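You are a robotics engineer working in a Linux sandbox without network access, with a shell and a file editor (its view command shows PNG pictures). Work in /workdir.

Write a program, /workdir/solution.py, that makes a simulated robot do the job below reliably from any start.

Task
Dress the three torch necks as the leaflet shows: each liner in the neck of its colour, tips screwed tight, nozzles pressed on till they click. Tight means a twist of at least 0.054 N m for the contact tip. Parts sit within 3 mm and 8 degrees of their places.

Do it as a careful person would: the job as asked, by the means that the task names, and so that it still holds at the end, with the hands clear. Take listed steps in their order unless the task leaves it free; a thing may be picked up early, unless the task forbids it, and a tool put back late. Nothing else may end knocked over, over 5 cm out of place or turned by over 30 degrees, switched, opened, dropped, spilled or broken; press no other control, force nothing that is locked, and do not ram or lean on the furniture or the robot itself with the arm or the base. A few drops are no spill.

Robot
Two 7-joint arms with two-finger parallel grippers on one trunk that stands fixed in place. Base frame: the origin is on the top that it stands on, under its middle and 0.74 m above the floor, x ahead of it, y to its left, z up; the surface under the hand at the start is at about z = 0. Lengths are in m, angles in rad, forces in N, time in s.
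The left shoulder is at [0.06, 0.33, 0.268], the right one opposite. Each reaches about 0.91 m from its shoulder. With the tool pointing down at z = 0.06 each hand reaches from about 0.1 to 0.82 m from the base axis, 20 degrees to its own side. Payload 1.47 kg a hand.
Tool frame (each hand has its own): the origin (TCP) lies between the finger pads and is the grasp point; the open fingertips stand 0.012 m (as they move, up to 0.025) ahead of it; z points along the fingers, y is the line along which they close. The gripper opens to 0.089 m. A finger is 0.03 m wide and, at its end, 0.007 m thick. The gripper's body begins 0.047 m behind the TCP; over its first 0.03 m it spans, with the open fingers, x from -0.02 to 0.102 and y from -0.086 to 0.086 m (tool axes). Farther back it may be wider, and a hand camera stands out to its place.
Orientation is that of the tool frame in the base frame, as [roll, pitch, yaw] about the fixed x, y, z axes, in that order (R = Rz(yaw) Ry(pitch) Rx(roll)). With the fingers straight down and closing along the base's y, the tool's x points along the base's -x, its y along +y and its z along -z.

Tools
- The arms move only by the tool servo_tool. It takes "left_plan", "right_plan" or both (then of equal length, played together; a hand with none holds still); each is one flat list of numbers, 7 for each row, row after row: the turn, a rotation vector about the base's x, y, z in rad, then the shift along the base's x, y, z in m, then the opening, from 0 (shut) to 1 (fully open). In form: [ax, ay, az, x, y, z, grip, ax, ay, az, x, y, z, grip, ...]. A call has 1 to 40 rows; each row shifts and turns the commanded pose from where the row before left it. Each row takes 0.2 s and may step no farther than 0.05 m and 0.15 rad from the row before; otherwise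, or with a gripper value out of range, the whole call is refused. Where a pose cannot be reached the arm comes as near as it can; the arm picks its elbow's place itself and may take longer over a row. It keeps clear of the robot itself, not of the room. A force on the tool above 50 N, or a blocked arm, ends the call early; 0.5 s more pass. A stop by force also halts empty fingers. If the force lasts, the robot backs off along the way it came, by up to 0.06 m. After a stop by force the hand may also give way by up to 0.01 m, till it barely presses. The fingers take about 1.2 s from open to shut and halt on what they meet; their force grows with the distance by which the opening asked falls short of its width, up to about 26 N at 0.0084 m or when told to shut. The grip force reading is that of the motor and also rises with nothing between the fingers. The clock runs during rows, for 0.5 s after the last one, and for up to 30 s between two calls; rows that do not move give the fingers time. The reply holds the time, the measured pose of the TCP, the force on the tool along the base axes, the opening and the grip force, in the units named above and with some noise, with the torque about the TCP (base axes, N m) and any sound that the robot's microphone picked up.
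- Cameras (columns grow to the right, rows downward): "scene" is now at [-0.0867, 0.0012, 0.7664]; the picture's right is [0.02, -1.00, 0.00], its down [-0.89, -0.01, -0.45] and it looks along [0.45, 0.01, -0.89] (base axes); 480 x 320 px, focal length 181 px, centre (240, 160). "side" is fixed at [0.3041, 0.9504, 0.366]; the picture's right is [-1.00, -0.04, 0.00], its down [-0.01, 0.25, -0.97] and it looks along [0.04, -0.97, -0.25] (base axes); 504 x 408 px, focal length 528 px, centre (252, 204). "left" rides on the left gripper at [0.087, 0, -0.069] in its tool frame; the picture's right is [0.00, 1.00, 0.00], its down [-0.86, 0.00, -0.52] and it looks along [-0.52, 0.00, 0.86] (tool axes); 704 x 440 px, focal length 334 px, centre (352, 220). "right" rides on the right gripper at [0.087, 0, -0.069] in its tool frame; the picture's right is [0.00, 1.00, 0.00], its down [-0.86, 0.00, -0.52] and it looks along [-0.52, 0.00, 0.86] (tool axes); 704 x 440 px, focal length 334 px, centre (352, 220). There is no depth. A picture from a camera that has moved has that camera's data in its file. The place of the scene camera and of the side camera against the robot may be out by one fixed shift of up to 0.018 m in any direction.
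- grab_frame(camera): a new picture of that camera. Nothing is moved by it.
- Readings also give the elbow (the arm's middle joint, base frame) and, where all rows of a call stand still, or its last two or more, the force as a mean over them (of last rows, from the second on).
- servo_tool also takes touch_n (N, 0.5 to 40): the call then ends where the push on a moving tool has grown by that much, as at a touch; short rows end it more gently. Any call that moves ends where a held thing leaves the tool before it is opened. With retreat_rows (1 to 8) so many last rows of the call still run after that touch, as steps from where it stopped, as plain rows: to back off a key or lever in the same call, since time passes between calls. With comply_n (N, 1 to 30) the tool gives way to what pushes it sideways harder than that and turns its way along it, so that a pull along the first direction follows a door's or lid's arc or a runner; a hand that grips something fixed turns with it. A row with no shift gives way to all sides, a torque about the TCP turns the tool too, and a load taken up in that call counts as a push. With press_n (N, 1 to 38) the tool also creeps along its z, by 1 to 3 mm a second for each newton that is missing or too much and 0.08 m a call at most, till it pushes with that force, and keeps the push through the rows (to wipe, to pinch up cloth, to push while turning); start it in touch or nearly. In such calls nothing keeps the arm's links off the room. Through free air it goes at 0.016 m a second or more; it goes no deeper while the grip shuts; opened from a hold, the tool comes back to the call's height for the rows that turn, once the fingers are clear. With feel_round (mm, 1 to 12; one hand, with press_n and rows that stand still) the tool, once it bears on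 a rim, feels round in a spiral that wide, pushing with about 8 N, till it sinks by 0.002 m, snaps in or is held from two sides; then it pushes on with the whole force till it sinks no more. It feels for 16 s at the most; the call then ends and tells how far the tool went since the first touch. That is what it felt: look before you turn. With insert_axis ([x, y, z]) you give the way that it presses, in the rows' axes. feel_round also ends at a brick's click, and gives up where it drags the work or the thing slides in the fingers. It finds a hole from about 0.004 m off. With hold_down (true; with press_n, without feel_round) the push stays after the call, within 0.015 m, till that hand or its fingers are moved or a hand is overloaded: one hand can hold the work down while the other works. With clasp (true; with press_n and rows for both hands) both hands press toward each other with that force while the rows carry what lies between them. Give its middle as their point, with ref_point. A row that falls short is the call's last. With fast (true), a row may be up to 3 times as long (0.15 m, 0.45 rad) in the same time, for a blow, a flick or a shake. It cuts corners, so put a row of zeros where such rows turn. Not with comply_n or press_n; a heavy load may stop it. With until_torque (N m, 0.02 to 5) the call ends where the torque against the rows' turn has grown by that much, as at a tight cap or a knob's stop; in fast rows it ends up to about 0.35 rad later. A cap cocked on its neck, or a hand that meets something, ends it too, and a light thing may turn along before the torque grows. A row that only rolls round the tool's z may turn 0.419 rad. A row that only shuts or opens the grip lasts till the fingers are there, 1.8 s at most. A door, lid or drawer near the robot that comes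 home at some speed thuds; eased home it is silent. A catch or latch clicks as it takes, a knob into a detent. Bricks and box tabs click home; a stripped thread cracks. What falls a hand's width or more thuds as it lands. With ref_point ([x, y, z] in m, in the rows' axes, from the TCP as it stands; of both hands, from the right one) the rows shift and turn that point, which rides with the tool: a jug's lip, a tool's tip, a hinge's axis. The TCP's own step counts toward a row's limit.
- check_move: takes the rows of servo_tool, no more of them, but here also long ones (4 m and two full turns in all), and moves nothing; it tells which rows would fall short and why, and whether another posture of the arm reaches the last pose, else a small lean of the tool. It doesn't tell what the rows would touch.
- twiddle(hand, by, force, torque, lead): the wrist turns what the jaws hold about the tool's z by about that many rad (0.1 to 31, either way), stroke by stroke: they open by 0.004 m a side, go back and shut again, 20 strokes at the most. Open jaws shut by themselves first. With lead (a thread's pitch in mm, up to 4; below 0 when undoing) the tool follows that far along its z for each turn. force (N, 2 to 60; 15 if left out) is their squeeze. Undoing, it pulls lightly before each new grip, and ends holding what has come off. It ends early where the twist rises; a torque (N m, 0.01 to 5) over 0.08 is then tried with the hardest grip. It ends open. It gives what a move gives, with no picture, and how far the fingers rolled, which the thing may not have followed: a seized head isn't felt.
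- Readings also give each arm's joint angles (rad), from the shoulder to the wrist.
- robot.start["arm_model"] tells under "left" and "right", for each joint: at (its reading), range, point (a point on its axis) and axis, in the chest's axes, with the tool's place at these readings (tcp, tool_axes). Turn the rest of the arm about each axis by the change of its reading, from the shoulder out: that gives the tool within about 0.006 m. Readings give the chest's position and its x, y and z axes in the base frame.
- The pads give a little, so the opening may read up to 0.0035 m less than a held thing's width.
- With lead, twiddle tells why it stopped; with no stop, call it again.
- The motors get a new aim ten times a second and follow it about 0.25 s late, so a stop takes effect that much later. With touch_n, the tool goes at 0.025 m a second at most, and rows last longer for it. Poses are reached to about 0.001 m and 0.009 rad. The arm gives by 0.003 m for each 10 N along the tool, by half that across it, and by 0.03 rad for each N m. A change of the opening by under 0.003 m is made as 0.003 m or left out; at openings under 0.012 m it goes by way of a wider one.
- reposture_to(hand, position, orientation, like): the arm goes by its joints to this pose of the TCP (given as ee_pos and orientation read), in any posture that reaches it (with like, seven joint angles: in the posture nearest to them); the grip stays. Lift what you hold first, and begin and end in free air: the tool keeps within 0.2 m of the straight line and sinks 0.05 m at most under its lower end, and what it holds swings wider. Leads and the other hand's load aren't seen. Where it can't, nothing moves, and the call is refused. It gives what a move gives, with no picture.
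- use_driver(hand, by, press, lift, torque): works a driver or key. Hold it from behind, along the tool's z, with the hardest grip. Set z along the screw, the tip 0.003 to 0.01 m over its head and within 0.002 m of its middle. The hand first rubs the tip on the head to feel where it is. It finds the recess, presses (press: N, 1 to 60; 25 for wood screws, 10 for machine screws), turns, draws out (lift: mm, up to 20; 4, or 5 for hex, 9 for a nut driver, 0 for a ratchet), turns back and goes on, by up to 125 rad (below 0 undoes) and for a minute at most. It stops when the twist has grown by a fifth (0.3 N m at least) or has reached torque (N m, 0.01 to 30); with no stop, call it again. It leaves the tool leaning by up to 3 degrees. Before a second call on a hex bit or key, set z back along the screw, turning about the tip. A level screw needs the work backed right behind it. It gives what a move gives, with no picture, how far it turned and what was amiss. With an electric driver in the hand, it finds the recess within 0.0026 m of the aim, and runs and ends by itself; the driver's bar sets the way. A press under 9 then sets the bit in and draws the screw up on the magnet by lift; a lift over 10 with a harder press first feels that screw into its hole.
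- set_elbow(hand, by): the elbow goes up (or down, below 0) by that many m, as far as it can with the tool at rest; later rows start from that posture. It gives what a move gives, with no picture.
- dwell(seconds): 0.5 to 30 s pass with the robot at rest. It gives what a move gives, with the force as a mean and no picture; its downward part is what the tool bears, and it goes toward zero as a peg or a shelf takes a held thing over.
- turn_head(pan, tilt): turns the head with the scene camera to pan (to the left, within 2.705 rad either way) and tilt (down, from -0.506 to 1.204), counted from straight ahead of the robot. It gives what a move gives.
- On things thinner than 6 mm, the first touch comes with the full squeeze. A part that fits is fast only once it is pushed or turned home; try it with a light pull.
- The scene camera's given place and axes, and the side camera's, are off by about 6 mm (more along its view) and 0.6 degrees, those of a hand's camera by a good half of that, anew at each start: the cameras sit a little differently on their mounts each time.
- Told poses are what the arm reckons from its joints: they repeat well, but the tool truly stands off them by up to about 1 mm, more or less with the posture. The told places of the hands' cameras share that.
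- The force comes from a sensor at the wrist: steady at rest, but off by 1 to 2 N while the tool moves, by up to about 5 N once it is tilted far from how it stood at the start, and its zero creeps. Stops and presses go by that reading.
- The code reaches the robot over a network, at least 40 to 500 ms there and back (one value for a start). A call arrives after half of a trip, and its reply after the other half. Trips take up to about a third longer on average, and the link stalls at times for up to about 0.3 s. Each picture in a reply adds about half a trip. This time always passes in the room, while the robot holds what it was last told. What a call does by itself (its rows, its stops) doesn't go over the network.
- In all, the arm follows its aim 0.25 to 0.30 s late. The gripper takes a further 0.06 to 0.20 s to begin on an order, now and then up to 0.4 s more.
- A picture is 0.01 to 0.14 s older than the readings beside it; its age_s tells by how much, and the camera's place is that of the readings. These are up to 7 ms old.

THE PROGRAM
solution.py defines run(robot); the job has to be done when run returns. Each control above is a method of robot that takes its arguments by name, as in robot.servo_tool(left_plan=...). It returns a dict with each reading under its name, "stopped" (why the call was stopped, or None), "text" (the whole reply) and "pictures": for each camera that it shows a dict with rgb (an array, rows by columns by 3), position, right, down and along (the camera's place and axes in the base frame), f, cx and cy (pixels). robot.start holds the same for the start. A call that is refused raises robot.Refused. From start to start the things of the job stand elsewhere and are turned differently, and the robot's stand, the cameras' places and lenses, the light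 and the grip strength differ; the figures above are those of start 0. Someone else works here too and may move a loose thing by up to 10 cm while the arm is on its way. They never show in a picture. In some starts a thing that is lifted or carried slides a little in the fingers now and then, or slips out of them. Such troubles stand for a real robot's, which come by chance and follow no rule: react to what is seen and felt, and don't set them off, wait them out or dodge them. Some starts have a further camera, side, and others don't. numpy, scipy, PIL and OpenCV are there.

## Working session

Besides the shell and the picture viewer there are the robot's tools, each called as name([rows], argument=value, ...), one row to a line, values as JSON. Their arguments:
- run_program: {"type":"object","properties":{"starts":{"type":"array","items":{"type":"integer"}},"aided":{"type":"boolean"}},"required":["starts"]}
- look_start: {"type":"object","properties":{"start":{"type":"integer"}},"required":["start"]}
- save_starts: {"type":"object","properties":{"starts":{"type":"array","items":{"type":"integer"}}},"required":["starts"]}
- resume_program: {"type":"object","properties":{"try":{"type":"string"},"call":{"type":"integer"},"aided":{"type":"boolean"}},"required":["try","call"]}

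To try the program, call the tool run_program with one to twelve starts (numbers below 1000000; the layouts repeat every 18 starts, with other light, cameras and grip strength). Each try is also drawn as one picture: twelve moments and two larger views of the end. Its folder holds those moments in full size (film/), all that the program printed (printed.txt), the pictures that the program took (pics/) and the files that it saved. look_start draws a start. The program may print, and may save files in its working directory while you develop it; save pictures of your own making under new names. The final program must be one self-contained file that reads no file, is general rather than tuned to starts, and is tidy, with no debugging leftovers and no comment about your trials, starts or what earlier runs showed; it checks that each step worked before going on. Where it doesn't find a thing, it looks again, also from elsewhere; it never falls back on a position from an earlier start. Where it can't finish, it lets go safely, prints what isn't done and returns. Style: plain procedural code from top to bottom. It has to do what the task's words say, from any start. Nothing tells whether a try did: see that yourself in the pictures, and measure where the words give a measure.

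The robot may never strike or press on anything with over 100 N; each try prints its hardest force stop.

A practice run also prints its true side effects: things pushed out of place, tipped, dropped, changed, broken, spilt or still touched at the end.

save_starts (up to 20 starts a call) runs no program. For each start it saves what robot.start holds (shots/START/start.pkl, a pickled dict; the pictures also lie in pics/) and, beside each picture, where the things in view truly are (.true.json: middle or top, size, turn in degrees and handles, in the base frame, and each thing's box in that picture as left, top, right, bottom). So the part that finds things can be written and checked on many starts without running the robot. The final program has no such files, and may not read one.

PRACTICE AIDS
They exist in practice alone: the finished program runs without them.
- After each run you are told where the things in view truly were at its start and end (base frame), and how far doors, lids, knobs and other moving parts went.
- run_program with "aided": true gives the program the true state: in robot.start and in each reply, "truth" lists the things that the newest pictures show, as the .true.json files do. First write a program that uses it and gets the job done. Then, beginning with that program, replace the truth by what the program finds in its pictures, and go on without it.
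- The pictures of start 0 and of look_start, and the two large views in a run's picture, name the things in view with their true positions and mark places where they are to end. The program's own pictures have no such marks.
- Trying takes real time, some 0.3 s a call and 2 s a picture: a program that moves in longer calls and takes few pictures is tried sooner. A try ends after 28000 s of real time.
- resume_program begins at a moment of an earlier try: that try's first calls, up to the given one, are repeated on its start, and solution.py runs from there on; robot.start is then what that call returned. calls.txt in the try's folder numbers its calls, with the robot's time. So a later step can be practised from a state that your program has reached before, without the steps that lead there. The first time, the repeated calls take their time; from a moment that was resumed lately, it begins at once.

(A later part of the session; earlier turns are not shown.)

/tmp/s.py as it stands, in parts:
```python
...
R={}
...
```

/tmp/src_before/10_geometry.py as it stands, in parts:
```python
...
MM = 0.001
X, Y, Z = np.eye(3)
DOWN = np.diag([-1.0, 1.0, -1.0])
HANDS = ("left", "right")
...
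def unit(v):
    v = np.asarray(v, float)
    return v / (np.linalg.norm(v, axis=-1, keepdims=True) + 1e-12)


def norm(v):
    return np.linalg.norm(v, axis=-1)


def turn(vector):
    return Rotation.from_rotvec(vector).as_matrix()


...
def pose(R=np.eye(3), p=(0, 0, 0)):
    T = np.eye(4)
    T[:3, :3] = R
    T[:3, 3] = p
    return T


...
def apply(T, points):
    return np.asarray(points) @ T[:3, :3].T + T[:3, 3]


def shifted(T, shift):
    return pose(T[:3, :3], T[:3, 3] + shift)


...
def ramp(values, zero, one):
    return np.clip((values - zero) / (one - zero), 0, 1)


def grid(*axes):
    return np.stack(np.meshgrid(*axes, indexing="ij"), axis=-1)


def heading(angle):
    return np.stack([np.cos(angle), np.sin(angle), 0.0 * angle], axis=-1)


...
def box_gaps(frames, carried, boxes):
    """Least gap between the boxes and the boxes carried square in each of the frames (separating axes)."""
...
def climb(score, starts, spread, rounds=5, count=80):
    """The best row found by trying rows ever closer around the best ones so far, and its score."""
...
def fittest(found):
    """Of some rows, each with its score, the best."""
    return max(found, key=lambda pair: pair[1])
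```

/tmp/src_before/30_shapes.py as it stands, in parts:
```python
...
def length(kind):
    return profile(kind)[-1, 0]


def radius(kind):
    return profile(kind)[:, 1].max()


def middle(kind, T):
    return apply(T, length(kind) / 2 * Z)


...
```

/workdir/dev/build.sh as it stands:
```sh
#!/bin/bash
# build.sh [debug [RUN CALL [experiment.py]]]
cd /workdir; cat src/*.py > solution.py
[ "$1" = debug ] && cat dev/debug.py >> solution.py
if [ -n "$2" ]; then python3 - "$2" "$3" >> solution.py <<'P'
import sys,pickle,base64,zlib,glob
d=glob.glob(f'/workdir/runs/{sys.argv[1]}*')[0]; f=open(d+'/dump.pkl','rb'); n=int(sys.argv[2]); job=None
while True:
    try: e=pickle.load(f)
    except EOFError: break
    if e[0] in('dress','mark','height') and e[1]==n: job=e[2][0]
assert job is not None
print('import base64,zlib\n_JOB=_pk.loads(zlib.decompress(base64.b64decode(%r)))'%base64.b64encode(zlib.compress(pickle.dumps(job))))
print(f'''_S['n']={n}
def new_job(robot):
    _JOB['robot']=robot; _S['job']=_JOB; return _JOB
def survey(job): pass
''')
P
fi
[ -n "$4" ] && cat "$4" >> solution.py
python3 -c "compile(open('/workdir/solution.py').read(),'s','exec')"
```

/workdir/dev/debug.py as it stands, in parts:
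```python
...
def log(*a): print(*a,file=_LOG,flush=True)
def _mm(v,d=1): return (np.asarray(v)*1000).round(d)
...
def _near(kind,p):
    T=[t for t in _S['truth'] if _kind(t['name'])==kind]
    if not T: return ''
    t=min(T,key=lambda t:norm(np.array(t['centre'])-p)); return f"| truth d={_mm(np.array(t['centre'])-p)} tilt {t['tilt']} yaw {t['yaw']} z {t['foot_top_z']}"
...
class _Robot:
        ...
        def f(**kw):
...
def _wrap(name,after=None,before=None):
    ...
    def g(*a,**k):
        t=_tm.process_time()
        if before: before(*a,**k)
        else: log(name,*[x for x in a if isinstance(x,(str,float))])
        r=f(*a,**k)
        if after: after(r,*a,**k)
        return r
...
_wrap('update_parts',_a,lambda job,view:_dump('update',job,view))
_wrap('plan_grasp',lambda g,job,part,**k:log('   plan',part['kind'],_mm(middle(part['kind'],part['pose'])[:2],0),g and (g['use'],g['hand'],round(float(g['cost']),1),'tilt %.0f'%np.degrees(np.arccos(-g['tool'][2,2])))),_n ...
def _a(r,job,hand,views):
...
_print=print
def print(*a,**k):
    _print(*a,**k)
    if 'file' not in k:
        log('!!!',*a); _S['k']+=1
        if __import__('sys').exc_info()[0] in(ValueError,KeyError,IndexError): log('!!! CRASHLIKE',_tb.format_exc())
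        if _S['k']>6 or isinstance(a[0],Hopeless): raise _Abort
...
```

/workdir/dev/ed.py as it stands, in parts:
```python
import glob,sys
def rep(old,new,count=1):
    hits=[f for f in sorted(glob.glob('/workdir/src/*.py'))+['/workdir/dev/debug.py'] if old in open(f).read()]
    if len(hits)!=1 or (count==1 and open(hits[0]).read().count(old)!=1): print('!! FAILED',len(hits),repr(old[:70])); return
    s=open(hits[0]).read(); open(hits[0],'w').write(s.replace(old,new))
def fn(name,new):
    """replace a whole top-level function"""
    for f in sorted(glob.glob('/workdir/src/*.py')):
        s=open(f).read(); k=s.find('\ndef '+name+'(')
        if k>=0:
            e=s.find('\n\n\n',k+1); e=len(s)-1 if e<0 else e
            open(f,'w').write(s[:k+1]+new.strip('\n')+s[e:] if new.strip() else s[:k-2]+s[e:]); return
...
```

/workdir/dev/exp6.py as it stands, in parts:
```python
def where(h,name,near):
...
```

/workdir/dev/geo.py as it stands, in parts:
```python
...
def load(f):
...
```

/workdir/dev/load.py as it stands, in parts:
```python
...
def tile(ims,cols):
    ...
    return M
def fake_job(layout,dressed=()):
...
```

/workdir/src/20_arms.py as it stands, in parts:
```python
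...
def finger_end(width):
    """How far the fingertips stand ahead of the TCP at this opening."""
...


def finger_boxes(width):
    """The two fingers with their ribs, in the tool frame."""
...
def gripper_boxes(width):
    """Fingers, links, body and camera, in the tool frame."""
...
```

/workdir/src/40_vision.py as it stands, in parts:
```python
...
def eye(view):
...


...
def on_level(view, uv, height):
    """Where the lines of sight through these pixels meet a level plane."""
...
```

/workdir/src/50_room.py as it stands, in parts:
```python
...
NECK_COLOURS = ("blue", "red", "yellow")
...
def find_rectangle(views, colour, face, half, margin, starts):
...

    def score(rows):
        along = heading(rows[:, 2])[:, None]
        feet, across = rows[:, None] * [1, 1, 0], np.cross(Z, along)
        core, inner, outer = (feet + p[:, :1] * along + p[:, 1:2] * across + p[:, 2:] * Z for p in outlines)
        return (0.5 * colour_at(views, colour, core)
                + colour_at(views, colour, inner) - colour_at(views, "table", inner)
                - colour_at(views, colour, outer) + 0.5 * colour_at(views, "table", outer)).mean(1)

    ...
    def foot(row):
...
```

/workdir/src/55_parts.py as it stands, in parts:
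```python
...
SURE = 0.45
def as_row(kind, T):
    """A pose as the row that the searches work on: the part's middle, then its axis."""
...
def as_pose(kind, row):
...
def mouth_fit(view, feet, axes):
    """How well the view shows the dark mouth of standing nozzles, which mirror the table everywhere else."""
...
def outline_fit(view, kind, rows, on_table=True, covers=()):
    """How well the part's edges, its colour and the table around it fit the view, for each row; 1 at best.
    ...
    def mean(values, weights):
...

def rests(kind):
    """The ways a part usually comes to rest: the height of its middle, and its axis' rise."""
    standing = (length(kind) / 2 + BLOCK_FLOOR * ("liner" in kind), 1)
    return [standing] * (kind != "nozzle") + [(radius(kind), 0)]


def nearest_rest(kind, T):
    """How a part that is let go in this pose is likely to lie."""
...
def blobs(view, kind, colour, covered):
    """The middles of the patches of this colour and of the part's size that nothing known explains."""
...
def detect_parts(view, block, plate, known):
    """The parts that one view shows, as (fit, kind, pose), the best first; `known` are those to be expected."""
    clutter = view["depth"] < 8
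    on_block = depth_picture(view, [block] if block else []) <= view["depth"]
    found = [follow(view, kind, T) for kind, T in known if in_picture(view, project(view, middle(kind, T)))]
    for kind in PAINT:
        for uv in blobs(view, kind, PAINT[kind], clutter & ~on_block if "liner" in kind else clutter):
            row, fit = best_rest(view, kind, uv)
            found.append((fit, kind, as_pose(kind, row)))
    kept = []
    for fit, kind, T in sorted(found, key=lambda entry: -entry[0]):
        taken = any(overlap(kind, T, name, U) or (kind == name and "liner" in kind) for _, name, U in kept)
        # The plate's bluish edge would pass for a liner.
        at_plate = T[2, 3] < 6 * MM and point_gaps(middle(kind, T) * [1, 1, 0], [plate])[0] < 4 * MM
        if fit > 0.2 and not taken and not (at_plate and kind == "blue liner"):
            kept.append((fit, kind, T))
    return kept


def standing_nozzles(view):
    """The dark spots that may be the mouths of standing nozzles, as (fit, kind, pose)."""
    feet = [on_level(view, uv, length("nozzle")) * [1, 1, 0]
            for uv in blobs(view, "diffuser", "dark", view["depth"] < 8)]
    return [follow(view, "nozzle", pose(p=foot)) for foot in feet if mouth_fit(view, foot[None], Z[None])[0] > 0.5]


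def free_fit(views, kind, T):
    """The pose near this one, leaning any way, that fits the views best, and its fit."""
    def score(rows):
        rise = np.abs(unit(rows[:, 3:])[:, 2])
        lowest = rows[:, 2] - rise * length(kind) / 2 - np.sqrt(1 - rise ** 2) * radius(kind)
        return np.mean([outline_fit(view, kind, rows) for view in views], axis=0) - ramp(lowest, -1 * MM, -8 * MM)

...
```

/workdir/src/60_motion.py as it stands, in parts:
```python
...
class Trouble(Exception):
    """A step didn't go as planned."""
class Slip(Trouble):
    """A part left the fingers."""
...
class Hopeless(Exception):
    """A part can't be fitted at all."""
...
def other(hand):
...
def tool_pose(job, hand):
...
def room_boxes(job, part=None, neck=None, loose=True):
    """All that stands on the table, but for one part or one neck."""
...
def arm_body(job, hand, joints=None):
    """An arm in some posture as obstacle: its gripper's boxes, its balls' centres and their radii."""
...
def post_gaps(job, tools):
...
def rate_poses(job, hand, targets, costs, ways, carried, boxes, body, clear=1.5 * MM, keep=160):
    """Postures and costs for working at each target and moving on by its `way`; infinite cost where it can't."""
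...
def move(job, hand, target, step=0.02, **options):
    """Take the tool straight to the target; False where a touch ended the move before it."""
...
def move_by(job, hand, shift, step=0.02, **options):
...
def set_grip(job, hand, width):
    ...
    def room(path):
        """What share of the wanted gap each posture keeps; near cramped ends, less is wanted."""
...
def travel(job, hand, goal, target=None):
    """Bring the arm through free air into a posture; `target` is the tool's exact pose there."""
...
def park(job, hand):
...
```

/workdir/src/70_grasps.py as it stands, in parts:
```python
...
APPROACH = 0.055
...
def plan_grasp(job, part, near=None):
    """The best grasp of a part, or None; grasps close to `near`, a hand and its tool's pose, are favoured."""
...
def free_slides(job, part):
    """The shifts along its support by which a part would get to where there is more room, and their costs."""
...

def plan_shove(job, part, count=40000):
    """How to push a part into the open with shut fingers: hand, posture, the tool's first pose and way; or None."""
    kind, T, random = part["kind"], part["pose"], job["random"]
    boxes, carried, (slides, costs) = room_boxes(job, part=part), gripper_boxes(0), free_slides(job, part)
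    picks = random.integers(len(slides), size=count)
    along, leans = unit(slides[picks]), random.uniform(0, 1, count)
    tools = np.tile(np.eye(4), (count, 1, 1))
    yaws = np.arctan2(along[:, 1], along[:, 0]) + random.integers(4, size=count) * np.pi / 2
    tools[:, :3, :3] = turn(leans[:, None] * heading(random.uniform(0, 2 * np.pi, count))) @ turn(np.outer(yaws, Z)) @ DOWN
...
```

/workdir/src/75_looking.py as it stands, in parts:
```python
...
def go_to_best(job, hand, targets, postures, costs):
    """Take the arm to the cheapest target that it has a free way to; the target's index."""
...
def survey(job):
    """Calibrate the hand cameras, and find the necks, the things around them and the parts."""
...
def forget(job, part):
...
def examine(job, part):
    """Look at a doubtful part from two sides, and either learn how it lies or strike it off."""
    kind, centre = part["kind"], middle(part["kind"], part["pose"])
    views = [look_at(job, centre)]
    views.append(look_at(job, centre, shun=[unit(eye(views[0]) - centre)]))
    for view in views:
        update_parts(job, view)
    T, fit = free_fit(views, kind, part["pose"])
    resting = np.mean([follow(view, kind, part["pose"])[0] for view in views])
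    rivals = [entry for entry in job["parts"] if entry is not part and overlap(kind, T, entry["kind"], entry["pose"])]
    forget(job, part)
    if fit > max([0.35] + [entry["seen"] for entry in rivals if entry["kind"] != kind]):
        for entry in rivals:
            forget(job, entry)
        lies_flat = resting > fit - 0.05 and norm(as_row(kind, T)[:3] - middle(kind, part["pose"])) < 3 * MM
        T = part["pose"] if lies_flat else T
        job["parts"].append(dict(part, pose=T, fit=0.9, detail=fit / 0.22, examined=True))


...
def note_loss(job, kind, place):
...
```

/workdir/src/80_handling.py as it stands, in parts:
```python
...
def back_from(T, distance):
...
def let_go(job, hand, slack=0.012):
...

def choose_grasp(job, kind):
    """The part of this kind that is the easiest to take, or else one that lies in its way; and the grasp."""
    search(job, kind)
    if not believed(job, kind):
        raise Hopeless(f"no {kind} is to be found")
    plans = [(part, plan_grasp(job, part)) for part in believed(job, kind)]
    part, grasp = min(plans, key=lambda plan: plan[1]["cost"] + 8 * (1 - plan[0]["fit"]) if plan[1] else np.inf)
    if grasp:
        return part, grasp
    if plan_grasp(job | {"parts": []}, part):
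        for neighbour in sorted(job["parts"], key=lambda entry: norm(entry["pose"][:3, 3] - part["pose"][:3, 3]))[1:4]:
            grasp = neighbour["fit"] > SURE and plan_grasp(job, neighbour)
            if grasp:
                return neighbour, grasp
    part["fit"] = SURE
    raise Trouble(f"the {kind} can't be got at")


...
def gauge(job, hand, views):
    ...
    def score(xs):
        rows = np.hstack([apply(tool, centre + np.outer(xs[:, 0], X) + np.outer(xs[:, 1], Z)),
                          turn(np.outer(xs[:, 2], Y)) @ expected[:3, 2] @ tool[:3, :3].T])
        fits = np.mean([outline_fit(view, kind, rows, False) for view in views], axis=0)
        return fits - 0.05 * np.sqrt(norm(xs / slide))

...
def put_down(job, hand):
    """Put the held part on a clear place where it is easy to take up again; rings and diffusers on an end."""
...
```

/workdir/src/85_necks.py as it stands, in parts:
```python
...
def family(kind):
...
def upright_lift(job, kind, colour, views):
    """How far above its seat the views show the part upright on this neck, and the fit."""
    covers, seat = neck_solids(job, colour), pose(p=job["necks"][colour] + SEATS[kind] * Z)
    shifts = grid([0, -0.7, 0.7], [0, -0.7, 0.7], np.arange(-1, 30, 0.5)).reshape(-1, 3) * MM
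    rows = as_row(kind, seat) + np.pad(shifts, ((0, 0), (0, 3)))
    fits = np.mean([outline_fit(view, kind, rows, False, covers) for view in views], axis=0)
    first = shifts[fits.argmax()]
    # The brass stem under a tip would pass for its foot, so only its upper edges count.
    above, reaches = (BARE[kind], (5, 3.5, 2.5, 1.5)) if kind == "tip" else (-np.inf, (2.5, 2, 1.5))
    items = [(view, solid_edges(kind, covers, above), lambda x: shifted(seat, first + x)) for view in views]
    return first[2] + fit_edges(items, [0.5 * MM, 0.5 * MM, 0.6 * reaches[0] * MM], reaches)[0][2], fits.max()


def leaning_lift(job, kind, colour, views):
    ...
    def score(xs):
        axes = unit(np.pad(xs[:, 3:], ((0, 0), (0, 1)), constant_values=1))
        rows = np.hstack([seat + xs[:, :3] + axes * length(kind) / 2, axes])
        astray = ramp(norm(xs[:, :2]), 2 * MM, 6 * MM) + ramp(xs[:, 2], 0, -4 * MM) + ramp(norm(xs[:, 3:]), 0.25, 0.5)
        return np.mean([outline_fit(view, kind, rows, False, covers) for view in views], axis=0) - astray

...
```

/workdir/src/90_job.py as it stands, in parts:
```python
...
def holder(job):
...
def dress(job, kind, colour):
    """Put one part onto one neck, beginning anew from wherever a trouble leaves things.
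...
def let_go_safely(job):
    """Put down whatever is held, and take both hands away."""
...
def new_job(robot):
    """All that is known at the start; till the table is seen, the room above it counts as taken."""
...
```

```bash
cd /workdir && cat > dev/e.py <<'E'
exec(open('/workdir/dev/ed.py').read())
fn('follow','''
def follow(views, kind, T):
    """The part near where it was known to be, if need be end for end: its fit and its pose."""
    swivel = 0.05 * (abs(T[2, 2]) < 0.95)
    spread = np.array([2 * MM, 2 * MM, 0, swivel, swivel, 0])
    signs = (1, -1) if swivel and kind in ("tip", "nozzle") else (1,)
    starts = [as_row(kind, T) * [1, 1, 1, k, k, k] for k in signs]
    row, fit = fittest(climb(lambda rows: joint_fit(views, kind, rows), [start], spread, 5, 40) for start in starts)
    return fit, kind, as_pose(kind, row)
''')
rep('''def rests(kind):''','''def joint_fit(views, kind, rows, on_table=True, covers=()):
    return np.mean([outline_fit(view, kind, rows, on_table, covers) for view in views], axis=0)


def rests(kind):''')
rep('''    def score(rows):
        return np.mean([outline_fit(view, kind, rows) for view in views], axis=0)
''','''    def score(rows):
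        return joint_fit(views, kind, rows)
''')
rep('return np.mean([outline_fit(view, kind, rows) for view in views], axis=0) - ramp(lowest','return joint_fit(views, kind, rows) - ramp(lowest')
rep('''        fits = np.mean([outline_fit(view, kind, rows, False) for view in views], axis=0)
        return fits - 0.05''','''        return joint_fit(views, kind, rows, False) - 0.05''')
rep('fits = np.mean([outline_fit(view, kind, rows, False, covers) for view in views], axis=0)','fits = joint_fit(views, kind, rows, False, covers)')
rep('return np.mean([outline_fit(view, kind, rows, False, covers) for view in views], axis=0) - astray','return joint_fit(views, kind, rows, False, covers) - astray')
rep('found = [follow(view, kind, T) for','found = [follow([view], kind, T) for')
fn('standing_nozzles','''
def standing_nozzles(view):
    """The dark spots that may be the mouths of standing nozzles, as (fit, kind, pose)."""
    pixels = grid(*map(np.arange, view["depth"].shape))[..., ::-1]
    hidden = view["depth"] < norm(on_level(view, pixels, length("nozzle")) - eye(view)) + 5 * MM
    feet = [on_level(view, uv, length("nozzle")) * [1, 1, 0] for uv in blobs(view, "diffuser", "dark", hidden)]
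    return [follow([view], "nozzle", pose(p=foot)) for foot in feet if mouth_fit(view, foot[None], Z[None])[0] > 0.5]
''')
rep('''    resting = np.mean([follow(view, kind, part["pose"])[0] for view in views])
''','''    for resting, _, U in [follow(views, kind, U) for U in (part["pose"], nearest_rest(kind, T))]:
        T = U if resting > fit - 0.08 else T
''')
rep('''        lies_flat = resting > fit - 0.05 and norm(as_row(kind, T)[:3] - middle(kind, part["pose"])) < 3 * MM
        T = part["pose"] if lies_flat else T
''','')
fn('plan_shove','''
def shove_options(job, part, count=40000):
    """Random ways for the shut fingers to push a part along: the tool's first poses, its ways, and their costs."""
    kind, T, random = part["kind"], part["pose"], job["random"]
    slides, costs = free_slides(job, part)
    picks, leans, offsets = random.integers(len(slides), size=count), random.random(count), random.uniform(-1, 1, count)
    along, aside = unit(slides[picks]), np.cross(Z, unit(slides[picks]))
    yaws = np.arctan2(along[:, 1], along[:, 0]) + random.integers(4, size=count) * np.pi / 2
    axes = turn(leans[:, None] * heading(2 * np.pi * random.random(count))) @ turn(np.outer(yaws, Z)) @ DOWN
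    corners = grid([-0.016, 0.016], [-0.007, 0.007], [0]).reshape(-1, 3) @ axes.transpose(0, 2, 1)
    ahead, wide, low = ((corners * way[..., None, :]).sum(-1).max(1) for way in (along, aside, -Z))
    lengthwise = np.abs(along @ T[:3, 2])
    behind = lengthwise * length(kind) / 2 + np.sqrt(1 - lengthwise ** 2) * radius(kind) + 4 * MM
    depth = min(radius(kind), length(kind) / 2) * random.uniform(0, 0.7, count)
    tools = np.tile(np.eye(4), (count, 1, 1))
    tools[:, :3, :3] = axes
    tools[:, :3, 3] = (middle(kind, T) - (ahead + behind)[:, None] * along + np.outer(low - depth, Z)
                       + (offsets * (wide + 0.3 * radius(kind)))[:, None] * aside - finger_end(0) * axes[:, :, 2])
    return tools, slides[picks] + 4 * MM * along, costs[picks] + 2 * leans + 2 * offsets ** 2


def plan_shove(job, part):
    """The best push, if it can be one that leaves the part within reach: hand, posture, first pose, way; or None."""
    boxes, carried, plans = room_boxes(job, part=part), gripper_boxes(0), []
    tools, ways, costs = shove_options(job, part)
    for share in (0, 1, 0.5, 0.25, 0.75, 0.12, 0.37, 0.62, 0.87):
        frames = tools.copy()
        frames[:, :3, 3] += share * ways
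        clear = (box_gaps(frames, carried, boxes) > 1.5 * MM) & (post_gaps(job, frames) > 3 * MM)
        tools, ways, costs = tools[clear], ways[clear], costs[clear]
    for _ in range(5):
        best = (np.inf,)
        for hand in HANDS:
            around = (carried, boxes, arm_body(job, other(hand), job["park"][other(hand)]))
            rated = rate_poses(job, hand, tools, costs, ways, *around)[1]
            postures, rated = rate_poses(job, hand, tools, rated, -APPROACH * tools[:, :3, 2], *around)
            best = min([best] + [(cost, hand, *plan) for cost, *plan in zip(rated, postures, tools, ways)],
                       key=lambda plan: plan[0])
        if best[0] == np.inf:
            break
        plans.append(best[1:])
        moved = dict(part, pose=nearest_rest(part["kind"], shifted(part["pose"], best[-1])))
        if plan_grasp(job | {"parts": []}, moved):
            return plans[-1]
        costs = np.where(norm(ways - best[-1]) < 0.018, np.inf, costs)
    return plans[0] if plans else None
''')
rep('''def choose_grasp(job, kind):''','''def shove(job, part):
    """Push a part that no grasp fits to where there is more room."""
    plan = plan_shove(job, part)
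    if plan:
        hand, joints, target, way = plan
        park(job, other(hand))
        set_grip(job, hand, 0)
        travel(job, hand, joints, back_from(target, APPROACH))
        if move(job, hand, target, 0.005, touch_n=4) or norm(tool_pose(job, hand)[:3, 3] - target[:3, 3]) < 2 * MM:
            forget(job, part)
            note_loss(job, part["kind"], middle(part["kind"], part["pose"]) + way)
            move_by(job, hand, way, 0.003, touch_n=5)
            move(job, hand, shifted(target, 1 * MM * Z), 0.008, touch_n=8)
        move(job, hand, back_from(target, APPROACH), 0.008, touch_n=8)


def choose_grasp(job, kind):''')
rep('''    part["fit"] = SURE
    raise Trouble(f"the {kind} can't be got at")''','''    try:
        if part.get("examined"):
            shove(job, part)
    finally:
        part["fit"] = SURE
    raise Trouble(f"the {kind} lay where no grasp fits")''')
E
python3 dev/e.py; cat > dev/t.py <<'E'
exec(open('/workdir/dev/load.py').read())
cases=[(0,'ring',(35,47,40),None,['liner']),(2,'tip',(-1,38,40.6),83,['liner','ring','diffuser']),(9,'red liner',(51,90,10.5),92,[]),(4,'yellow liner',(17,-141,2.5),1,[]),
(7,'tip',(157,-91,6.6),99,['liner','ring','diffuser']),(6,'tip',(42,243,6.6),90,['liner','ring','diffuser']),(7,'red liner',(68,76,2.5),90,[]),(1,'nozzle',(20,42,46.8),0,['liner','ring','diffuser','tip']),(1,'nozzle',(-38,20,12.8),90,['liner','ring','diffuser','tip'])]
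for lay,kind,c,yaw,dr in cases:
    job=fake_job(lay); N=job['necks']['red']
    job['dressed']={col:[(col+' liner') if k=='liner' else k for k in dr] for col in NECK_COLOURS}
    job['parts']=[p for p in job['parts'] if family(p['kind']) not in dr and p['kind']!=kind]
    part={'kind':kind,'fit':1,'pose':as_pose(kind,np.r_[N+np.array(c)*MM,Z if yaw is None else heading(np.radians(yaw))])}; job['parts'].append(part)
    t=time.time(); g=plan_grasp(job,part); t1=time.time()
    try: s=plan_shove(job,part)
    except ValueError as e: s=None; print(e)
    t2=time.time(); g2=s and plan_grasp(job|{'parts':[]},dict(part,pose=nearest_rest(kind,shifted(part['pose'],s[3]))))
    print(lay,kind,c,'grasp',g and round(g['cost'],1),'shove',s and (s[0],(s[3]*1e3).round(),s[2][:3,2].round(2),s[2][:3,1].round(1)),'then',g2 and round(g2['cost'],1),round(t1-t,1),round(t2-t1,1),flush=True)
E
OMP_NUM_THREADS=1 python3 dev/t.py
```

```text
0 ring (35, 47, 40) grasp None shove ('right', array([ 87., -36.,   0.]), array([-0.44,  0.19, -0.88]), array([ 0.8, -0.3, -0.5])) then 0.6 26.3 5.7
2 tip (-1, 38, 40.6) grasp None shove ('right', array([23., 18.,  0.]), array([ 0.4 , -0.32, -0.86]), array([-0.5,  0.7, -0.5])) then None 16.7 27.5
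9 red liner (51, 90, 10.5) grasp None shove ('left', array([ -0., -29.,   0.]), array([-0.35,  0.03, -0.94]), array([-0., -1., -0.])) then None 8.4 13.6
4 yellow liner (17, -141, 2.5) grasp None shove ('right', array([-94.,   0.,   0.]), array([-0.44,  0.53, -0.73]), array([-0.9, -0.1,  0.4])) then 2.7 3.3 6.0
7 tip (157, -91, 6.6) grasp None shove ('left', array([ -0., -64.,   0.]), array([ 0.34,  0.31, -0.89]), array([ 0.1, -1. , -0.3])) then 8.9 3.3 20.0
6 tip (42, 243, 6.6) grasp None shove ('right', array([ -0., -94.,   0.]), array([-0., -0., -1.]), array([-0.,  1., -0.])) then 9.4 3.2 4.5
7 red liner (68, 76, 2.5) grasp None shove ('left', array([ -0., -64.,   0.]), array([-0.28,  0.34, -0.9 ]), array([-1. , -0.1,  0.3])) then 9.4 3.1 11.1
1 nozzle (20, 42, 46.8) grasp 10.5 shove ('left', array([-29.,   0.,   0.]), array([-0.14,  0.05, -0.99]), array([0., 1., 0.])) then 12.9 2.5 8.1
1 nozzle (-38, 20, 12.8) grasp 9.0 shove ('left', array([-24.,  59.,   0.]), array([ 0.39,  0.11, -0.91]), array([-0.4,  0.9, -0.1])) then 6.8 1.4 9.3
```

```bash
cd /workdir && cat > dev/e.py <<'E'
exec(open('/workdir/dev/ed.py').read())
rep('''    try:
        if part.get("examined"):
            shove(job, part)
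    finally:
        part["fit"] = SURE
''','''    part["fit"] = SURE
    if part.get("examined"):
        shove(job, part)
''')
rep("_wrap('plan_grasp',","_wrap('plan_shove',lambda s,job,part:log('   shove',part['kind'],_mm(middle(part['kind'],part['pose'])),s and (s[0],_mm(s[3],0),s[2][:3,2].round(2))),_nop)\n_wrap('plan_grasp',")
E
python3 dev/e.py
cat > dev/x5.py <<'E'

# ---- drill: parts let go at hard spots
_R=np.random.default_rng(); _C={}
class _Next(BaseException): pass
def _spot(job,kind):
    N=job['necks']['red']; r=radius(kind)+1*MM; u=_R.uniform; k=_R.choice(['bar','bar','rear','behind','front','end','block','leaflet','flange'])
    yaw=np.pi/2+u(-.15,.15)
    if k=='bar': p=N+[u(0,.04),_R.choice([-1,1])*u(.03,.055),.034]; yaw=u(0,6.3)
    if k=='rear': p=N+[.046+r,u(-.1,.1),.008]
    if k=='behind': p=N+[.061+r+u(0,.004),u(-.1,.1),0]
    if k=='front': p=N+[-.025-r-u(-.012,.004),u(-.1,.1),.008]
    if k=='end': p=N+[u(-.01,.05),_R.choice([-1,1])*(.137+r),0]; yaw-=np.pi/2
    if k=='block': p=N+[.065+_R.choice([-1,1])*(.017+r),.25+u(-.05,.05),0]
    if k=='leaflet': T,h=job['furniture'][-2]; p=apply(T,[-h[0],u(-.17,.17),h[2]])*[1,1,0]-(r+.003)*X
    if k=='flange': f=job['arms'][_R.choice(HANDS)]['foot']; a=-np.sign(f[1])*u(0,1); p=f+(.066+r)*heading(a); yaw=a+np.pi/2
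    return k,p,yaw
def _drop(job,hand):
    H=job['held'][hand]; kind=H['kind']; k,p,yaw=_spot(job,kind); targets=[]; costs=[]
    for _ in range(6000):
        l=_R.uniform(0,.9); R=turn(l*heading(_R.uniform(0,6.3)))@turn(_R.uniform(0,6.3)*Z)@DOWN; ax=R@H['pose'][:3,2]; up=_R.uniform(0,.07); rise=min(1,abs(ax[2]))
        c=p+(up+rise*length(kind)/2+np.sqrt(1-rise**2)*radius(kind))*Z
        targets.append(pose(R,c-R@middle(kind,H['pose']))); costs.append(150*up+(6*(1-abs(ax@heading(yaw))) if length(kind)>.03 else 6*(1-rise)))
    park(job,other(hand)); targets=np.array(targets)
    postures,costs=rate_poses(job,hand,targets,costs,APPROACH*Z,gripper_boxes(H['width']+.006)+finger_boxes(H['width']),room_boxes(job),arm_body(job,other(hand)),clear=2.5*MM)
    T=targets[go_to_best(job,hand,np.array([shifted(T,APPROACH*Z) for T in targets]),postures,costs)]
    move(job,hand,T,.004,touch_n=3); c=apply(tool_pose(job,hand),middle(kind,H['pose']))
    for q in job['parts']:
        if q['kind']==kind and q['fit']>SURE: q['spare']=True; q['due']=1e9
    let_go(job,hand,.006); move_by(job,hand,APPROACH*Z); note_loss(job,kind,c)
    job['robot'].grab_frame(camera=hand); _C.update(n=_S['n'],k=0,drops=_C['drops']+1)
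    log('@@ drop',kind,k,'rel',_mm(c-job['necks']['red'],0),_near(kind,c*[1,1,0]))
    raise Slip('dropped')
def believed(job,kind): return [p for p in job['parts'] if p['kind']==kind and p['fit']>SURE and not p.get('spare')]
_pick=pick
def pick(job,kind):
    _pick(job,kind); h=holder(job)
    if job['held'][h]['kind']!=kind: return
    if _C['n']: log('@@ recovered',kind,_S['n']-_C['n'],'calls',_C['k'],'troubles'); _C['n']=0
    if _C['drops']>=_C['max']: put_down(job,h); raise _Next
    _drop(job,h)
def print(*a,**k):
    if 'file' in k: return _print(*a,**k)
    log('!!!',*a); _C['k']=_C.get('k',0)+1
    if __import__('sys').exc_info()[0] in(ValueError,KeyError,IndexError): log('!!! CRASHLIKE',_tb.format_exc())
    if _C['k']>9: raise Hopeless('chaos limit')
_scan=scan
def scan(job,*a):
    if _C.get('n') and _S['n']-_C['n']>200: raise Hopeless('chaos search limit')
    _scan(job,*a)
def _run(robot):
    job=new_job(robot); survey(job)
    for kind,n in [(c+' liner',2) for c in _R.permutation(NECK_COLOURS)[:1]]+[(k,2) for k in('ring','diffuser','tip','nozzle')]:
        _C.update(drops=0,max=n,n=0,k=0)
        for p in job['parts']: p.pop('spare',0); p.pop('due',0)
        try: dress(job,str(kind),'red')
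        except _Next: pass
        except Hopeless as e:
            log('@@ FAILED',kind,e); _C.update(max=0,k=-20); let_go_safely(job)
E
dev/build.sh debug "" "" dev/x5.py
```

```text
(no output)
```

run_program(starts=[0,1,2,3,4,5,6,7], aided=true)

```text
start 0: the program ran to its end; ended at 1278 s after 550 calls; force stops 0; side effects: none; picture: runs/037_start0/film.png
truly, at the start (base frame, m): blue wire liner middle [0.405, 0.3, 0.029], turned -90.0 degrees; insulator ring middle [0.471, -0.028, 0.006], turned 171.0 degrees; gas diffuser middle [0.512, 0.34, 0.007], turned 4.0 degrees; red wire liner middle [0.405, 0.25, 0.029], turned -90.0 degrees; insulator ring middle [0.235, 0.213, 0.006], turned 19.0 degrees; gas diffuser middle [0.465, 0.307, 0.007], turned 158.0 degrees; yellow wire liner middle [0.405, 0.35, 0.029], turned -90.0 degrees; insulator ring middle [0.254, 0.375, 0.006], turned 44.0 degrees; gas diffuser middle [0.474, 0.145, 0.007], turned 175.0 degrees; contact tip middle [0.183, 0.0, 0.006], turned -104.0 degrees; plated nozzle middle [0.361, -0.248, 0.013], turned 172.0 degrees; contact tip middle [0.261, -0.163, 0.006], turned 114.0 degrees; plated nozzle middle [0.109, -0.22, 0.013], turned -59.0 degrees; contact tip middle [0.18, -0.356, 0.006], turned -160.0 degrees; plated nozzle middle [0.293, 0.012, 0.013], turned 71.0 degrees; leaflet middle [0.614, 0.065, 0.133], turned -87.0 degrees
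truly, at the end (base frame, m): blue wire liner middle [0.405, 0.3, 0.029], turned -90.0 degrees; insulator ring middle [0.34, 0.05, 0.098], turned -12.0 degrees; gas diffuser middle [0.512, 0.34, 0.007], turned 4.0 degrees; red wire liner middle [0.405, 0.25, 0.029], turned -90.0 degrees; insulator ring middle [0.197, -0.001, 0.006], turned 20.0 degrees; gas diffuser middle [0.162, 0.082, 0.01], turned 1.0 degrees; yellow wire liner middle [0.407, 0.15, 0.002], turned -6.0 degrees; insulator ring middle [0.254, 0.375, 0.006], turned 44.0 degrees; gas diffuser middle [0.474, 0.145, 0.007], turned 175.0 degrees; contact tip middle [0.304, 0.28, 0.006], turned 1.0 degrees; plated nozzle middle [0.152, -0.09, 0.013], turned -1.0 degrees; contact tip middle [0.261, -0.163, 0.006], turned 114.0 degrees; plated nozzle middle [0.109, -0.22, 0.013], turned -59.0 degrees; contact tip middle [0.18, -0.356, 0.006], turned -160.0 degrees; plated nozzle middle [0.293, 0.012, 0.013], turned 71.0 degrees

start 1: the program ran to its end; ended at 1234 s after 549 calls; force stops 0; side effects: none; picture: runs/037_start1/film.png
truly, at the start (base frame, m): blue wire liner middle [0.305, 0.15, 0.029], turned -90.0 degrees; insulator ring middle [0.399, 0.249, 0.006], turned -96.0 degrees; gas diffuser middle [0.128, 0.197, 0.007], turned -66.0 degrees; red wire liner middle [0.305, 0.1, 0.029], turned -90.0 degrees; insulator ring middle [0.253, 0.199, 0.006], turned 57.0 degrees; gas diffuser middle [0.321, -0.117, 0.007], turned -143.0 degrees; yellow wire liner middle [0.305, 0.2, 0.029], turned -90.0 degrees; insulator ring middle [0.035, -0.106, 0.006], turned 149.0 degrees; gas diffuser middle [0.138, -0.031, 0.007], turned 3.0 degrees; contact tip middle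 [0.332, -0.397, 0.006], turned 102.0 degrees; plated nozzle middle [0.227, -0.305, 0.013], turned -169.0 degrees; contact tip middle [0.32, -0.311, 0.006], turned 142.0 degrees; plated nozzle middle [0.354, -0.224, 0.013], turned -179.0 degrees; contact tip middle [0.237, -0.36, 0.006], turned -123.0 degrees; plated nozzle middle [0.152, -0.303, 0.013], turned -91.0 degrees; leaflet middle [0.478, -0.127, 0.133], turned -86.0 degrees
truly, at the end (base frame, m): blue wire liner middle [0.305, 0.15, 0.029], turned -90.0 degrees; insulator ring middle [0.15, 0.09, 0.006], turned -146.0 degrees; gas diffuser middle [0.128, 0.197, 0.007], turned -66.0 degrees; red wire liner middle [0.305, 0.1, 0.029], turned -90.0 degrees; insulator ring middle [0.253, 0.199, 0.006], turned 57.0 degrees; gas diffuser middle [0.323, -0.115, 0.007], turned -142.0 degrees; yellow wire liner middle [0.36, 0.332, 0.002], turned 179.0 degrees; insulator ring middle [0.035, -0.106, 0.006], turned 149.0 degrees; gas diffuser middle [0.389, 0.247, 0.007], turned -101.0 degrees; contact tip middle [0.332, -0.397, 0.006], turned 102.0 degrees; plated nozzle middle [0.227, -0.305, 0.013], turned -169.0 degrees; contact tip middle [0.269, 0.329, 0.006], turned 167.0 degrees; plated nozzle middle [0.149, -0.029, 0.013], turned -158.0 degrees; contact tip middle [0.237, -0.36, 0.006], turned -123.0 degrees; plated nozzle middle [0.152, -0.303, 0.013], turned -91.0 degrees; leaflet middle [0.478, -0.127, 0.133], turned -86.0 degrees

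start 2: the program ran to its end; ended at 1739 s after 845 calls; force stops 0; side effects: none; picture: runs/037_start2/film.png
truly, at the start (base frame, m): blue wire liner middle [0.305, 0.25, 0.029], turned -90.0 degrees; insulator ring middle [0.093, 0.011, 0.006], turned -86.0 degrees; gas diffuser middle [0.054, 0.214, 0.007], turned 115.0 degrees; red wire liner middle [0.305, 0.2, 0.029], turned -90.0 degrees; insulator ring middle [0.115, 0.198, 0.006], turned -164.0 degrees; gas diffuser middle [0.261, 0.204, 0.007], turned 71.0 degrees; yellow wire liner middle [0.305, 0.3, 0.029], turned -90.0 degrees; insulator ring middle [0.257, 0.38, 0.006], turned -71.0 degrees; gas diffuser middle [0.219, 0.194, 0.007], turned 133.0 degrees; contact tip middle [0.407, -0.164, 0.006], turned -5.0 degrees; plated nozzle middle [0.002, -0.183, 0.013], turned -40.0 degrees; contact tip middle [0.159, -0.106, 0.006], turned -57.0 degrees; plated nozzle middle [0.339, 0.094, 0.013], turned 133.0 degrees; contact tip middle [0.445, -0.255, 0.006], turned -50.0 degrees; plated nozzle middle [0.237, -0.223, 0.013], turned -34.0 degrees; leaflet middle [0.518, 0.104, 0.133], turned -99.0 degrees
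truly, at the end (base frame, m): blue wire liner middle [0.395, 0.329, 0.002], turned -179.0 degrees; insulator ring middle [0.361, -0.331, 0.006], turned -176.0 degrees; gas diffuser middle [0.054, 0.214, 0.007], turned 115.0 degrees; red wire liner middle [0.305, 0.2, 0.029], turned -90.0 degrees; insulator ring middle [0.115, 0.198, 0.006], turned -164.0 degrees; gas diffuser middle [0.389, 0.249, 0.007], turned 112.0 degrees; yellow wire liner middle [0.305, 0.3, 0.029], turned -90.0 degrees; insulator ring middle [0.257, 0.38, 0.006], turned -71.0 degrees; gas diffuser middle [0.219, 0.194, 0.007], turned 133.0 degrees; contact tip middle [0.272, -0.035, 0.04], turned 63.0 degrees; plated nozzle middle [0.002, -0.183, 0.013], turned -40.0 degrees; contact tip middle [0.159, -0.106, 0.006], turned -57.0 degrees; plated nozzle middle [0.262, 0.036, 0.047], turned -67.0 degrees; contact tip middle [0.361, -0.211, 0.006], turned -91.0 degrees; plated nozzle middle [0.237, -0.223, 0.013], turned -34.0 degrees

start 3: the program ran to its end; ended at 1387 s after 622 calls; force stops 0; side effects: none; picture: runs/037_start3/film.png
truly, at the start (base frame, m): blue wire liner middle [0.405, 0.2, 0.029], turned -90.0 degrees; insulator ring middle [0.341, 0.164, 0.006], turned -113.0 degrees; gas diffuser middle [0.152, 0.36, 0.007], turned 75.0 degrees; red wire liner middle [0.405, 0.15, 0.029], turned -90.0 degrees; insulator ring middle [0.222, -0.077, 0.006], turned 162.0 degrees; gas diffuser middle [0.195, 0.007, 0.007], turned -133.0 degrees; yellow wire liner middle [0.405, 0.25, 0.029], turned -90.0 degrees; insulator ring middle [0.348, 0.299, 0.006], turned 113.0 degrees; gas diffuser middle [0.172, 0.305, 0.007], turned 117.0 degrees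; contact tip middle [0.439, 0.028, 0.006], turned 2.0 degrees; plated nozzle middle [0.106, -0.158, 0.013], turned 6.0 degrees; contact tip middle [0.214, -0.293, 0.006], turned -45.0 degrees; plated nozzle middle [0.457, -0.128, 0.013], turned 109.0 degrees; contact tip middle [0.242, -0.16, 0.006], turned -170.0 degrees; plated nozzle middle [0.426, -0.245, 0.013], turned -23.0 degrees; leaflet middle [0.622, -0.075, 0.133], turned -81.0 degrees
truly, at the end (base frame, m): blue wire liner middle [0.405, 0.2, 0.029], turned -90.0 degrees; insulator ring middle [0.36, -0.329, 0.006], turned -15.0 degrees; gas diffuser middle [0.152, 0.36, 0.007], turned 75.0 degrees; red wire liner middle [0.405, 0.15, 0.029], turned -90.0 degrees; insulator ring middle [0.258, 0.03, 0.006], turned 115.0 degrees; gas diffuser middle [0.508, -0.135, 0.007], turned 116.0 degrees; yellow wire liner middle [0.34, -0.05, 0.117], turned 73.0 degrees; insulator ring middle [0.348, 0.299, 0.006], turned 113.0 degrees; gas diffuser middle [0.172, 0.305, 0.007], turned 117.0 degrees; contact tip middle [0.439, 0.029, 0.006], turned 1.0 degrees; plated nozzle middle [0.106, -0.158, 0.013], turned 6.0 degrees; contact tip middle [0.214, -0.293, 0.006], turned -45.0 degrees; plated nozzle middle [0.21, -0.061, 0.012], turned -1.0 degrees; contact tip middle [0.154, 0.029, 0.006], turned -92.0 degrees; plated nozzle middle [0.425, -0.248, 0.012], turned -114.0 degrees; leaflet middle [0.622, -0.075, 0.133], turned -81.0 degrees

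start 4: the program ran to its end; ended at 2446 s after 966 calls; force stops 0; side effects: none; picture: runs/037_start4/film.png
truly, at the start (base frame, m): blue wire liner middle [0.305, 0.25, 0.029], turned -90.0 degrees; insulator ring middle [0.243, 0.178, 0.006], turned -11.0 degrees; gas diffuser middle [0.329, 0.065, 0.007], turned 32.0 degrees; red wire liner middle [0.305, 0.2, 0.029], turned -90.0 degrees; insulator ring middle [0.097, 0.07, 0.006], turned -75.0 degrees; gas diffuser middle [0.101, 0.202, 0.007], turned -28.0 degrees; yellow wire liner middle [0.305, 0.3, 0.029], turned -90.0 degrees; insulator ring middle [0.174, 0.055, 0.006], turned -98.0 degrees; gas diffuser middle [0.244, 0.224, 0.007], turned 72.0 degrees; contact tip middle [0.185, -0.212, 0.006], turned -167.0 degrees; plated nozzle middle [0.393, -0.383, 0.013], turned 155.0 degrees; contact tip middle [0.369, -0.208, 0.006], turned 164.0 degrees; plated nozzle middle [0.249, -0.319, 0.013], turned 27.0 degrees; contact tip middle [0.342, 0.013, 0.006], turned -43.0 degrees; plated nozzle middle [0.087, -0.074, 0.013], turned 174.0 degrees; leaflet middle [0.525, -0.084, 0.133], turned -93.0 degrees
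truly, at the end (base frame, m): blue wire liner middle [0.305, 0.25, 0.029], turned -90.0 degrees; insulator ring middle [0.39, 0.325, 0.006], turned -76.0 degrees; gas diffuser middle [0.329, 0.065, 0.007], turned 32.0 degrees; red wire liner middle [0.255, -0.018, 0.036], turned -71.0 degrees; insulator ring middle [0.097, 0.07, 0.006], turned -75.0 degrees; gas diffuser middle [0.101, 0.202, 0.007], turned -28.0 degrees; yellow wire liner middle [0.305, 0.3, 0.029], turned -90.0 degrees; insulator ring middle [0.174, 0.055, 0.006], turned -98.0 degrees; gas diffuser middle [0.265, -0.039, 0.041], turned 24.0 degrees; contact tip middle [0.185, -0.212, 0.006], turned -167.0 degrees; plated nozzle middle [0.3, -0.209, 0.012], turned -2.0 degrees; contact tip middle [0.424, -0.043, 0.006], turned -5.0 degrees; plated nozzle middle [0.249, -0.319, 0.013], turned 27.0 degrees; contact tip middle [0.342, 0.013, 0.006], turned -43.0 degrees; plated nozzle middle [0.087, -0.074, 0.013], turned 174.0 degrees; leaflet middle [0.525, -0.084, 0.133], turned -93.0 degrees

start 5: the program ran to its end; ended at 3612 s after 1604 calls; force stops 0; side effects: none; picture: runs/037_start5/film.png
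truly, at the start (base frame, m): blue wire liner middle [0.405, 0.2, 0.029], turned -90.0 degrees; insulator ring middle [0.238, 0.081, 0.006], turned -75.0 degrees; gas diffuser middle [0.441, -0.072, 0.007], turned 140.0 degrees; red wire liner middle [0.405, 0.15, 0.029], turned -90.0 degrees; insulator ring middle [0.242, 0.194, 0.006], turned 43.0 degrees; gas diffuser middle [0.146, 0.017, 0.007], turned -83.0 degrees; yellow wire liner middle [0.405, 0.25, 0.029], turned -90.0 degrees; gas diffuser middle [0.2, 0.305, 0.007], turned -90.0 degrees; contact tip middle [0.203, -0.038, 0.006], turned 50.0 degrees; plated nozzle middle [0.201, -0.443, 0.013], turned 41.0 degrees; contact tip middle [0.175, -0.204, 0.006], turned -122.0 degrees; plated nozzle middle [0.249, -0.249, 0.013], turned -125.0 degrees; contact tip middle [0.201, -0.101, 0.006], turned 162.0 degrees; plated nozzle middle [0.339, -0.303, 0.013], turned 70.0 degrees; leaflet middle [0.591, 0.026, 0.133], turned -92.0 degrees
truly, at the end (base frame, m): blue wire liner middle [0.405, 0.2, 0.029], turned -90.0 degrees; insulator ring middle [0.179, 0.119, 0.006], turned -48.0 degrees; gas diffuser middle [0.34, -0.05, 0.099], turned 25.0 degrees; red wire liner middle [0.405, 0.15, 0.029], turned -90.0 degrees; insulator ring middle [0.242, 0.194, 0.006], turned 43.0 degrees; gas diffuser middle [0.146, 0.017, 0.007], turned -83.0 degrees; yellow wire liner middle [0.336, -0.189, 0.002], turned -85.0 degrees; insulator ring middle [0.091, 0.102, 0.006], turned -151.0 degrees; gas diffuser middle [0.2, 0.305, 0.007], turned -90.0 degrees; contact tip middle [0.21, -0.03, 0.006], turned 15.0 degrees; plated nozzle middle [0.24, 0.059, 0.013], turned -2.0 degrees; contact tip middle [0.175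, -0.204, 0.006], turned -122.0 degrees; plated nozzle middle [0.333, 0.331, 0.013], turned -2.0 degrees; contact tip middle [0.201, -0.101, 0.006], turned 162.0 degrees; plated nozzle middle [0.339, -0.303, 0.013], turned 70.0 degrees; leaflet middle [0.591, 0.026, 0.133], turned -92.0 degrees

start 6: the program ran to its end; ended at 1189 s after 598 calls; force stops 0; side effects: none; picture: runs/037_start6/film.png
truly, at the start (base frame, m): blue wire liner middle [0.355, 0.15, 0.029], turned -90.0 degrees; insulator ring middle [0.468, 0.062, 0.006], turned -154.0 degrees; gas diffuser middle [0.111, -0.094, 0.007], turned 91.0 degrees; red wire liner middle [0.355, 0.1, 0.029], turned -90.0 degrees; insulator ring middle [0.172, 0.021, 0.006], turned -93.0 degrees; gas diffuser middle [0.185, -0.142, 0.007], turned 151.0 degrees; yellow wire liner middle [0.355, 0.2, 0.029], turned -90.0 degrees; insulator ring middle [0.453, 0.206, 0.006], turned 178.0 degrees; gas diffuser middle [0.414, 0.004, 0.007], turned -90.0 degrees; contact tip middle [0.222, -0.374, 0.006], turned -16.0 degrees; plated nozzle middle [0.399, -0.282, 0.013], turned -158.0 degrees; contact tip middle [0.401, -0.101, 0.006], turned -30.0 degrees; plated nozzle middle [0.183, -0.184, 0.013], turned 1.0 degrees; contact tip middle [0.422, -0.382, 0.006], turned 142.0 degrees; plated nozzle middle [0.114, -0.411, 0.013], turned -160.0 degrees; leaflet middle [0.571, -0.198, 0.133], turned -90.0 degrees
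truly, at the end (base frame, m): insulator ring middle [0.468, 0.062, 0.006], turned -154.0 degrees; gas diffuser middle [0.315, -0.248, 0.007], turned 100.0 degrees; red wire liner middle [0.355, 0.1, 0.029], turned -90.0 degrees; insulator ring middle [0.172, 0.021, 0.006], turned -93.0 degrees; gas diffuser middle [0.185, -0.142, 0.007], turned 151.0 degrees; yellow wire liner middle [0.355, 0.2, 0.029], turned -90.0 degrees; insulator ring middle [0.361, 0.33, 0.006], turned 86.0 degrees; gas diffuser middle [0.241, 0.12, 0.007], turned 104.0 degrees; contact tip middle [0.222, -0.374, 0.006], turned -16.0 degrees; plated nozzle middle [0.151, 0.12, 0.012], turned 0.0 degrees; contact tip middle [0.29, -0.1, 0.137], turned 93.0 degrees; plated nozzle middle [0.183, -0.184, 0.013], turned 1.0 degrees; contact tip middle [0.422, -0.382, 0.006], turned 142.0 degrees; plated nozzle middle [0.114, -0.411, 0.013], turned -160.0 degrees

start 7: the program ran to its end; ended at 1557 s after 694 calls; force stops 0; side effects: none; picture: runs/037_start7/film.png
truly, at the start (base frame, m): blue wire liner middle [0.355, 0.25, 0.029], turned -90.0 degrees; insulator ring middle [0.385, 0.065, 0.006], turned -27.0 degrees; gas diffuser middle [0.3, 0.187, 0.007], turned 50.0 degrees; red wire liner middle [0.355, 0.2, 0.029], turned -90.0 degrees; insulator ring middle [0.481, 0.304, 0.006], turned 78.0 degrees; gas diffuser middle [0.28, 0.253, 0.007], turned -69.0 degrees; yellow wire liner middle [0.355, 0.3, 0.029], turned -90.0 degrees; insulator ring middle [0.133, 0.163, 0.006], turned -68.0 degrees; gas diffuser middle [0.212, 0.403, 0.007], turned -20.0 degrees; contact tip middle [0.277, -0.198, 0.006], turned -163.0 degrees; plated nozzle middle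 [0.262, -0.326, 0.013], turned 100.0 degrees; contact tip middle [0.222, -0.104, 0.006], turned -99.0 degrees; plated nozzle middle [0.14, -0.14, 0.013], turned 168.0 degrees; contact tip middle [0.344, -0.16, 0.006], turned 28.0 degrees; plated nozzle middle [0.141, -0.395, 0.013], turned -93.0 degrees; leaflet middle [0.55, -0.089, 0.133], turned -83.0 degrees
truly, at the end (base frame, m):
```

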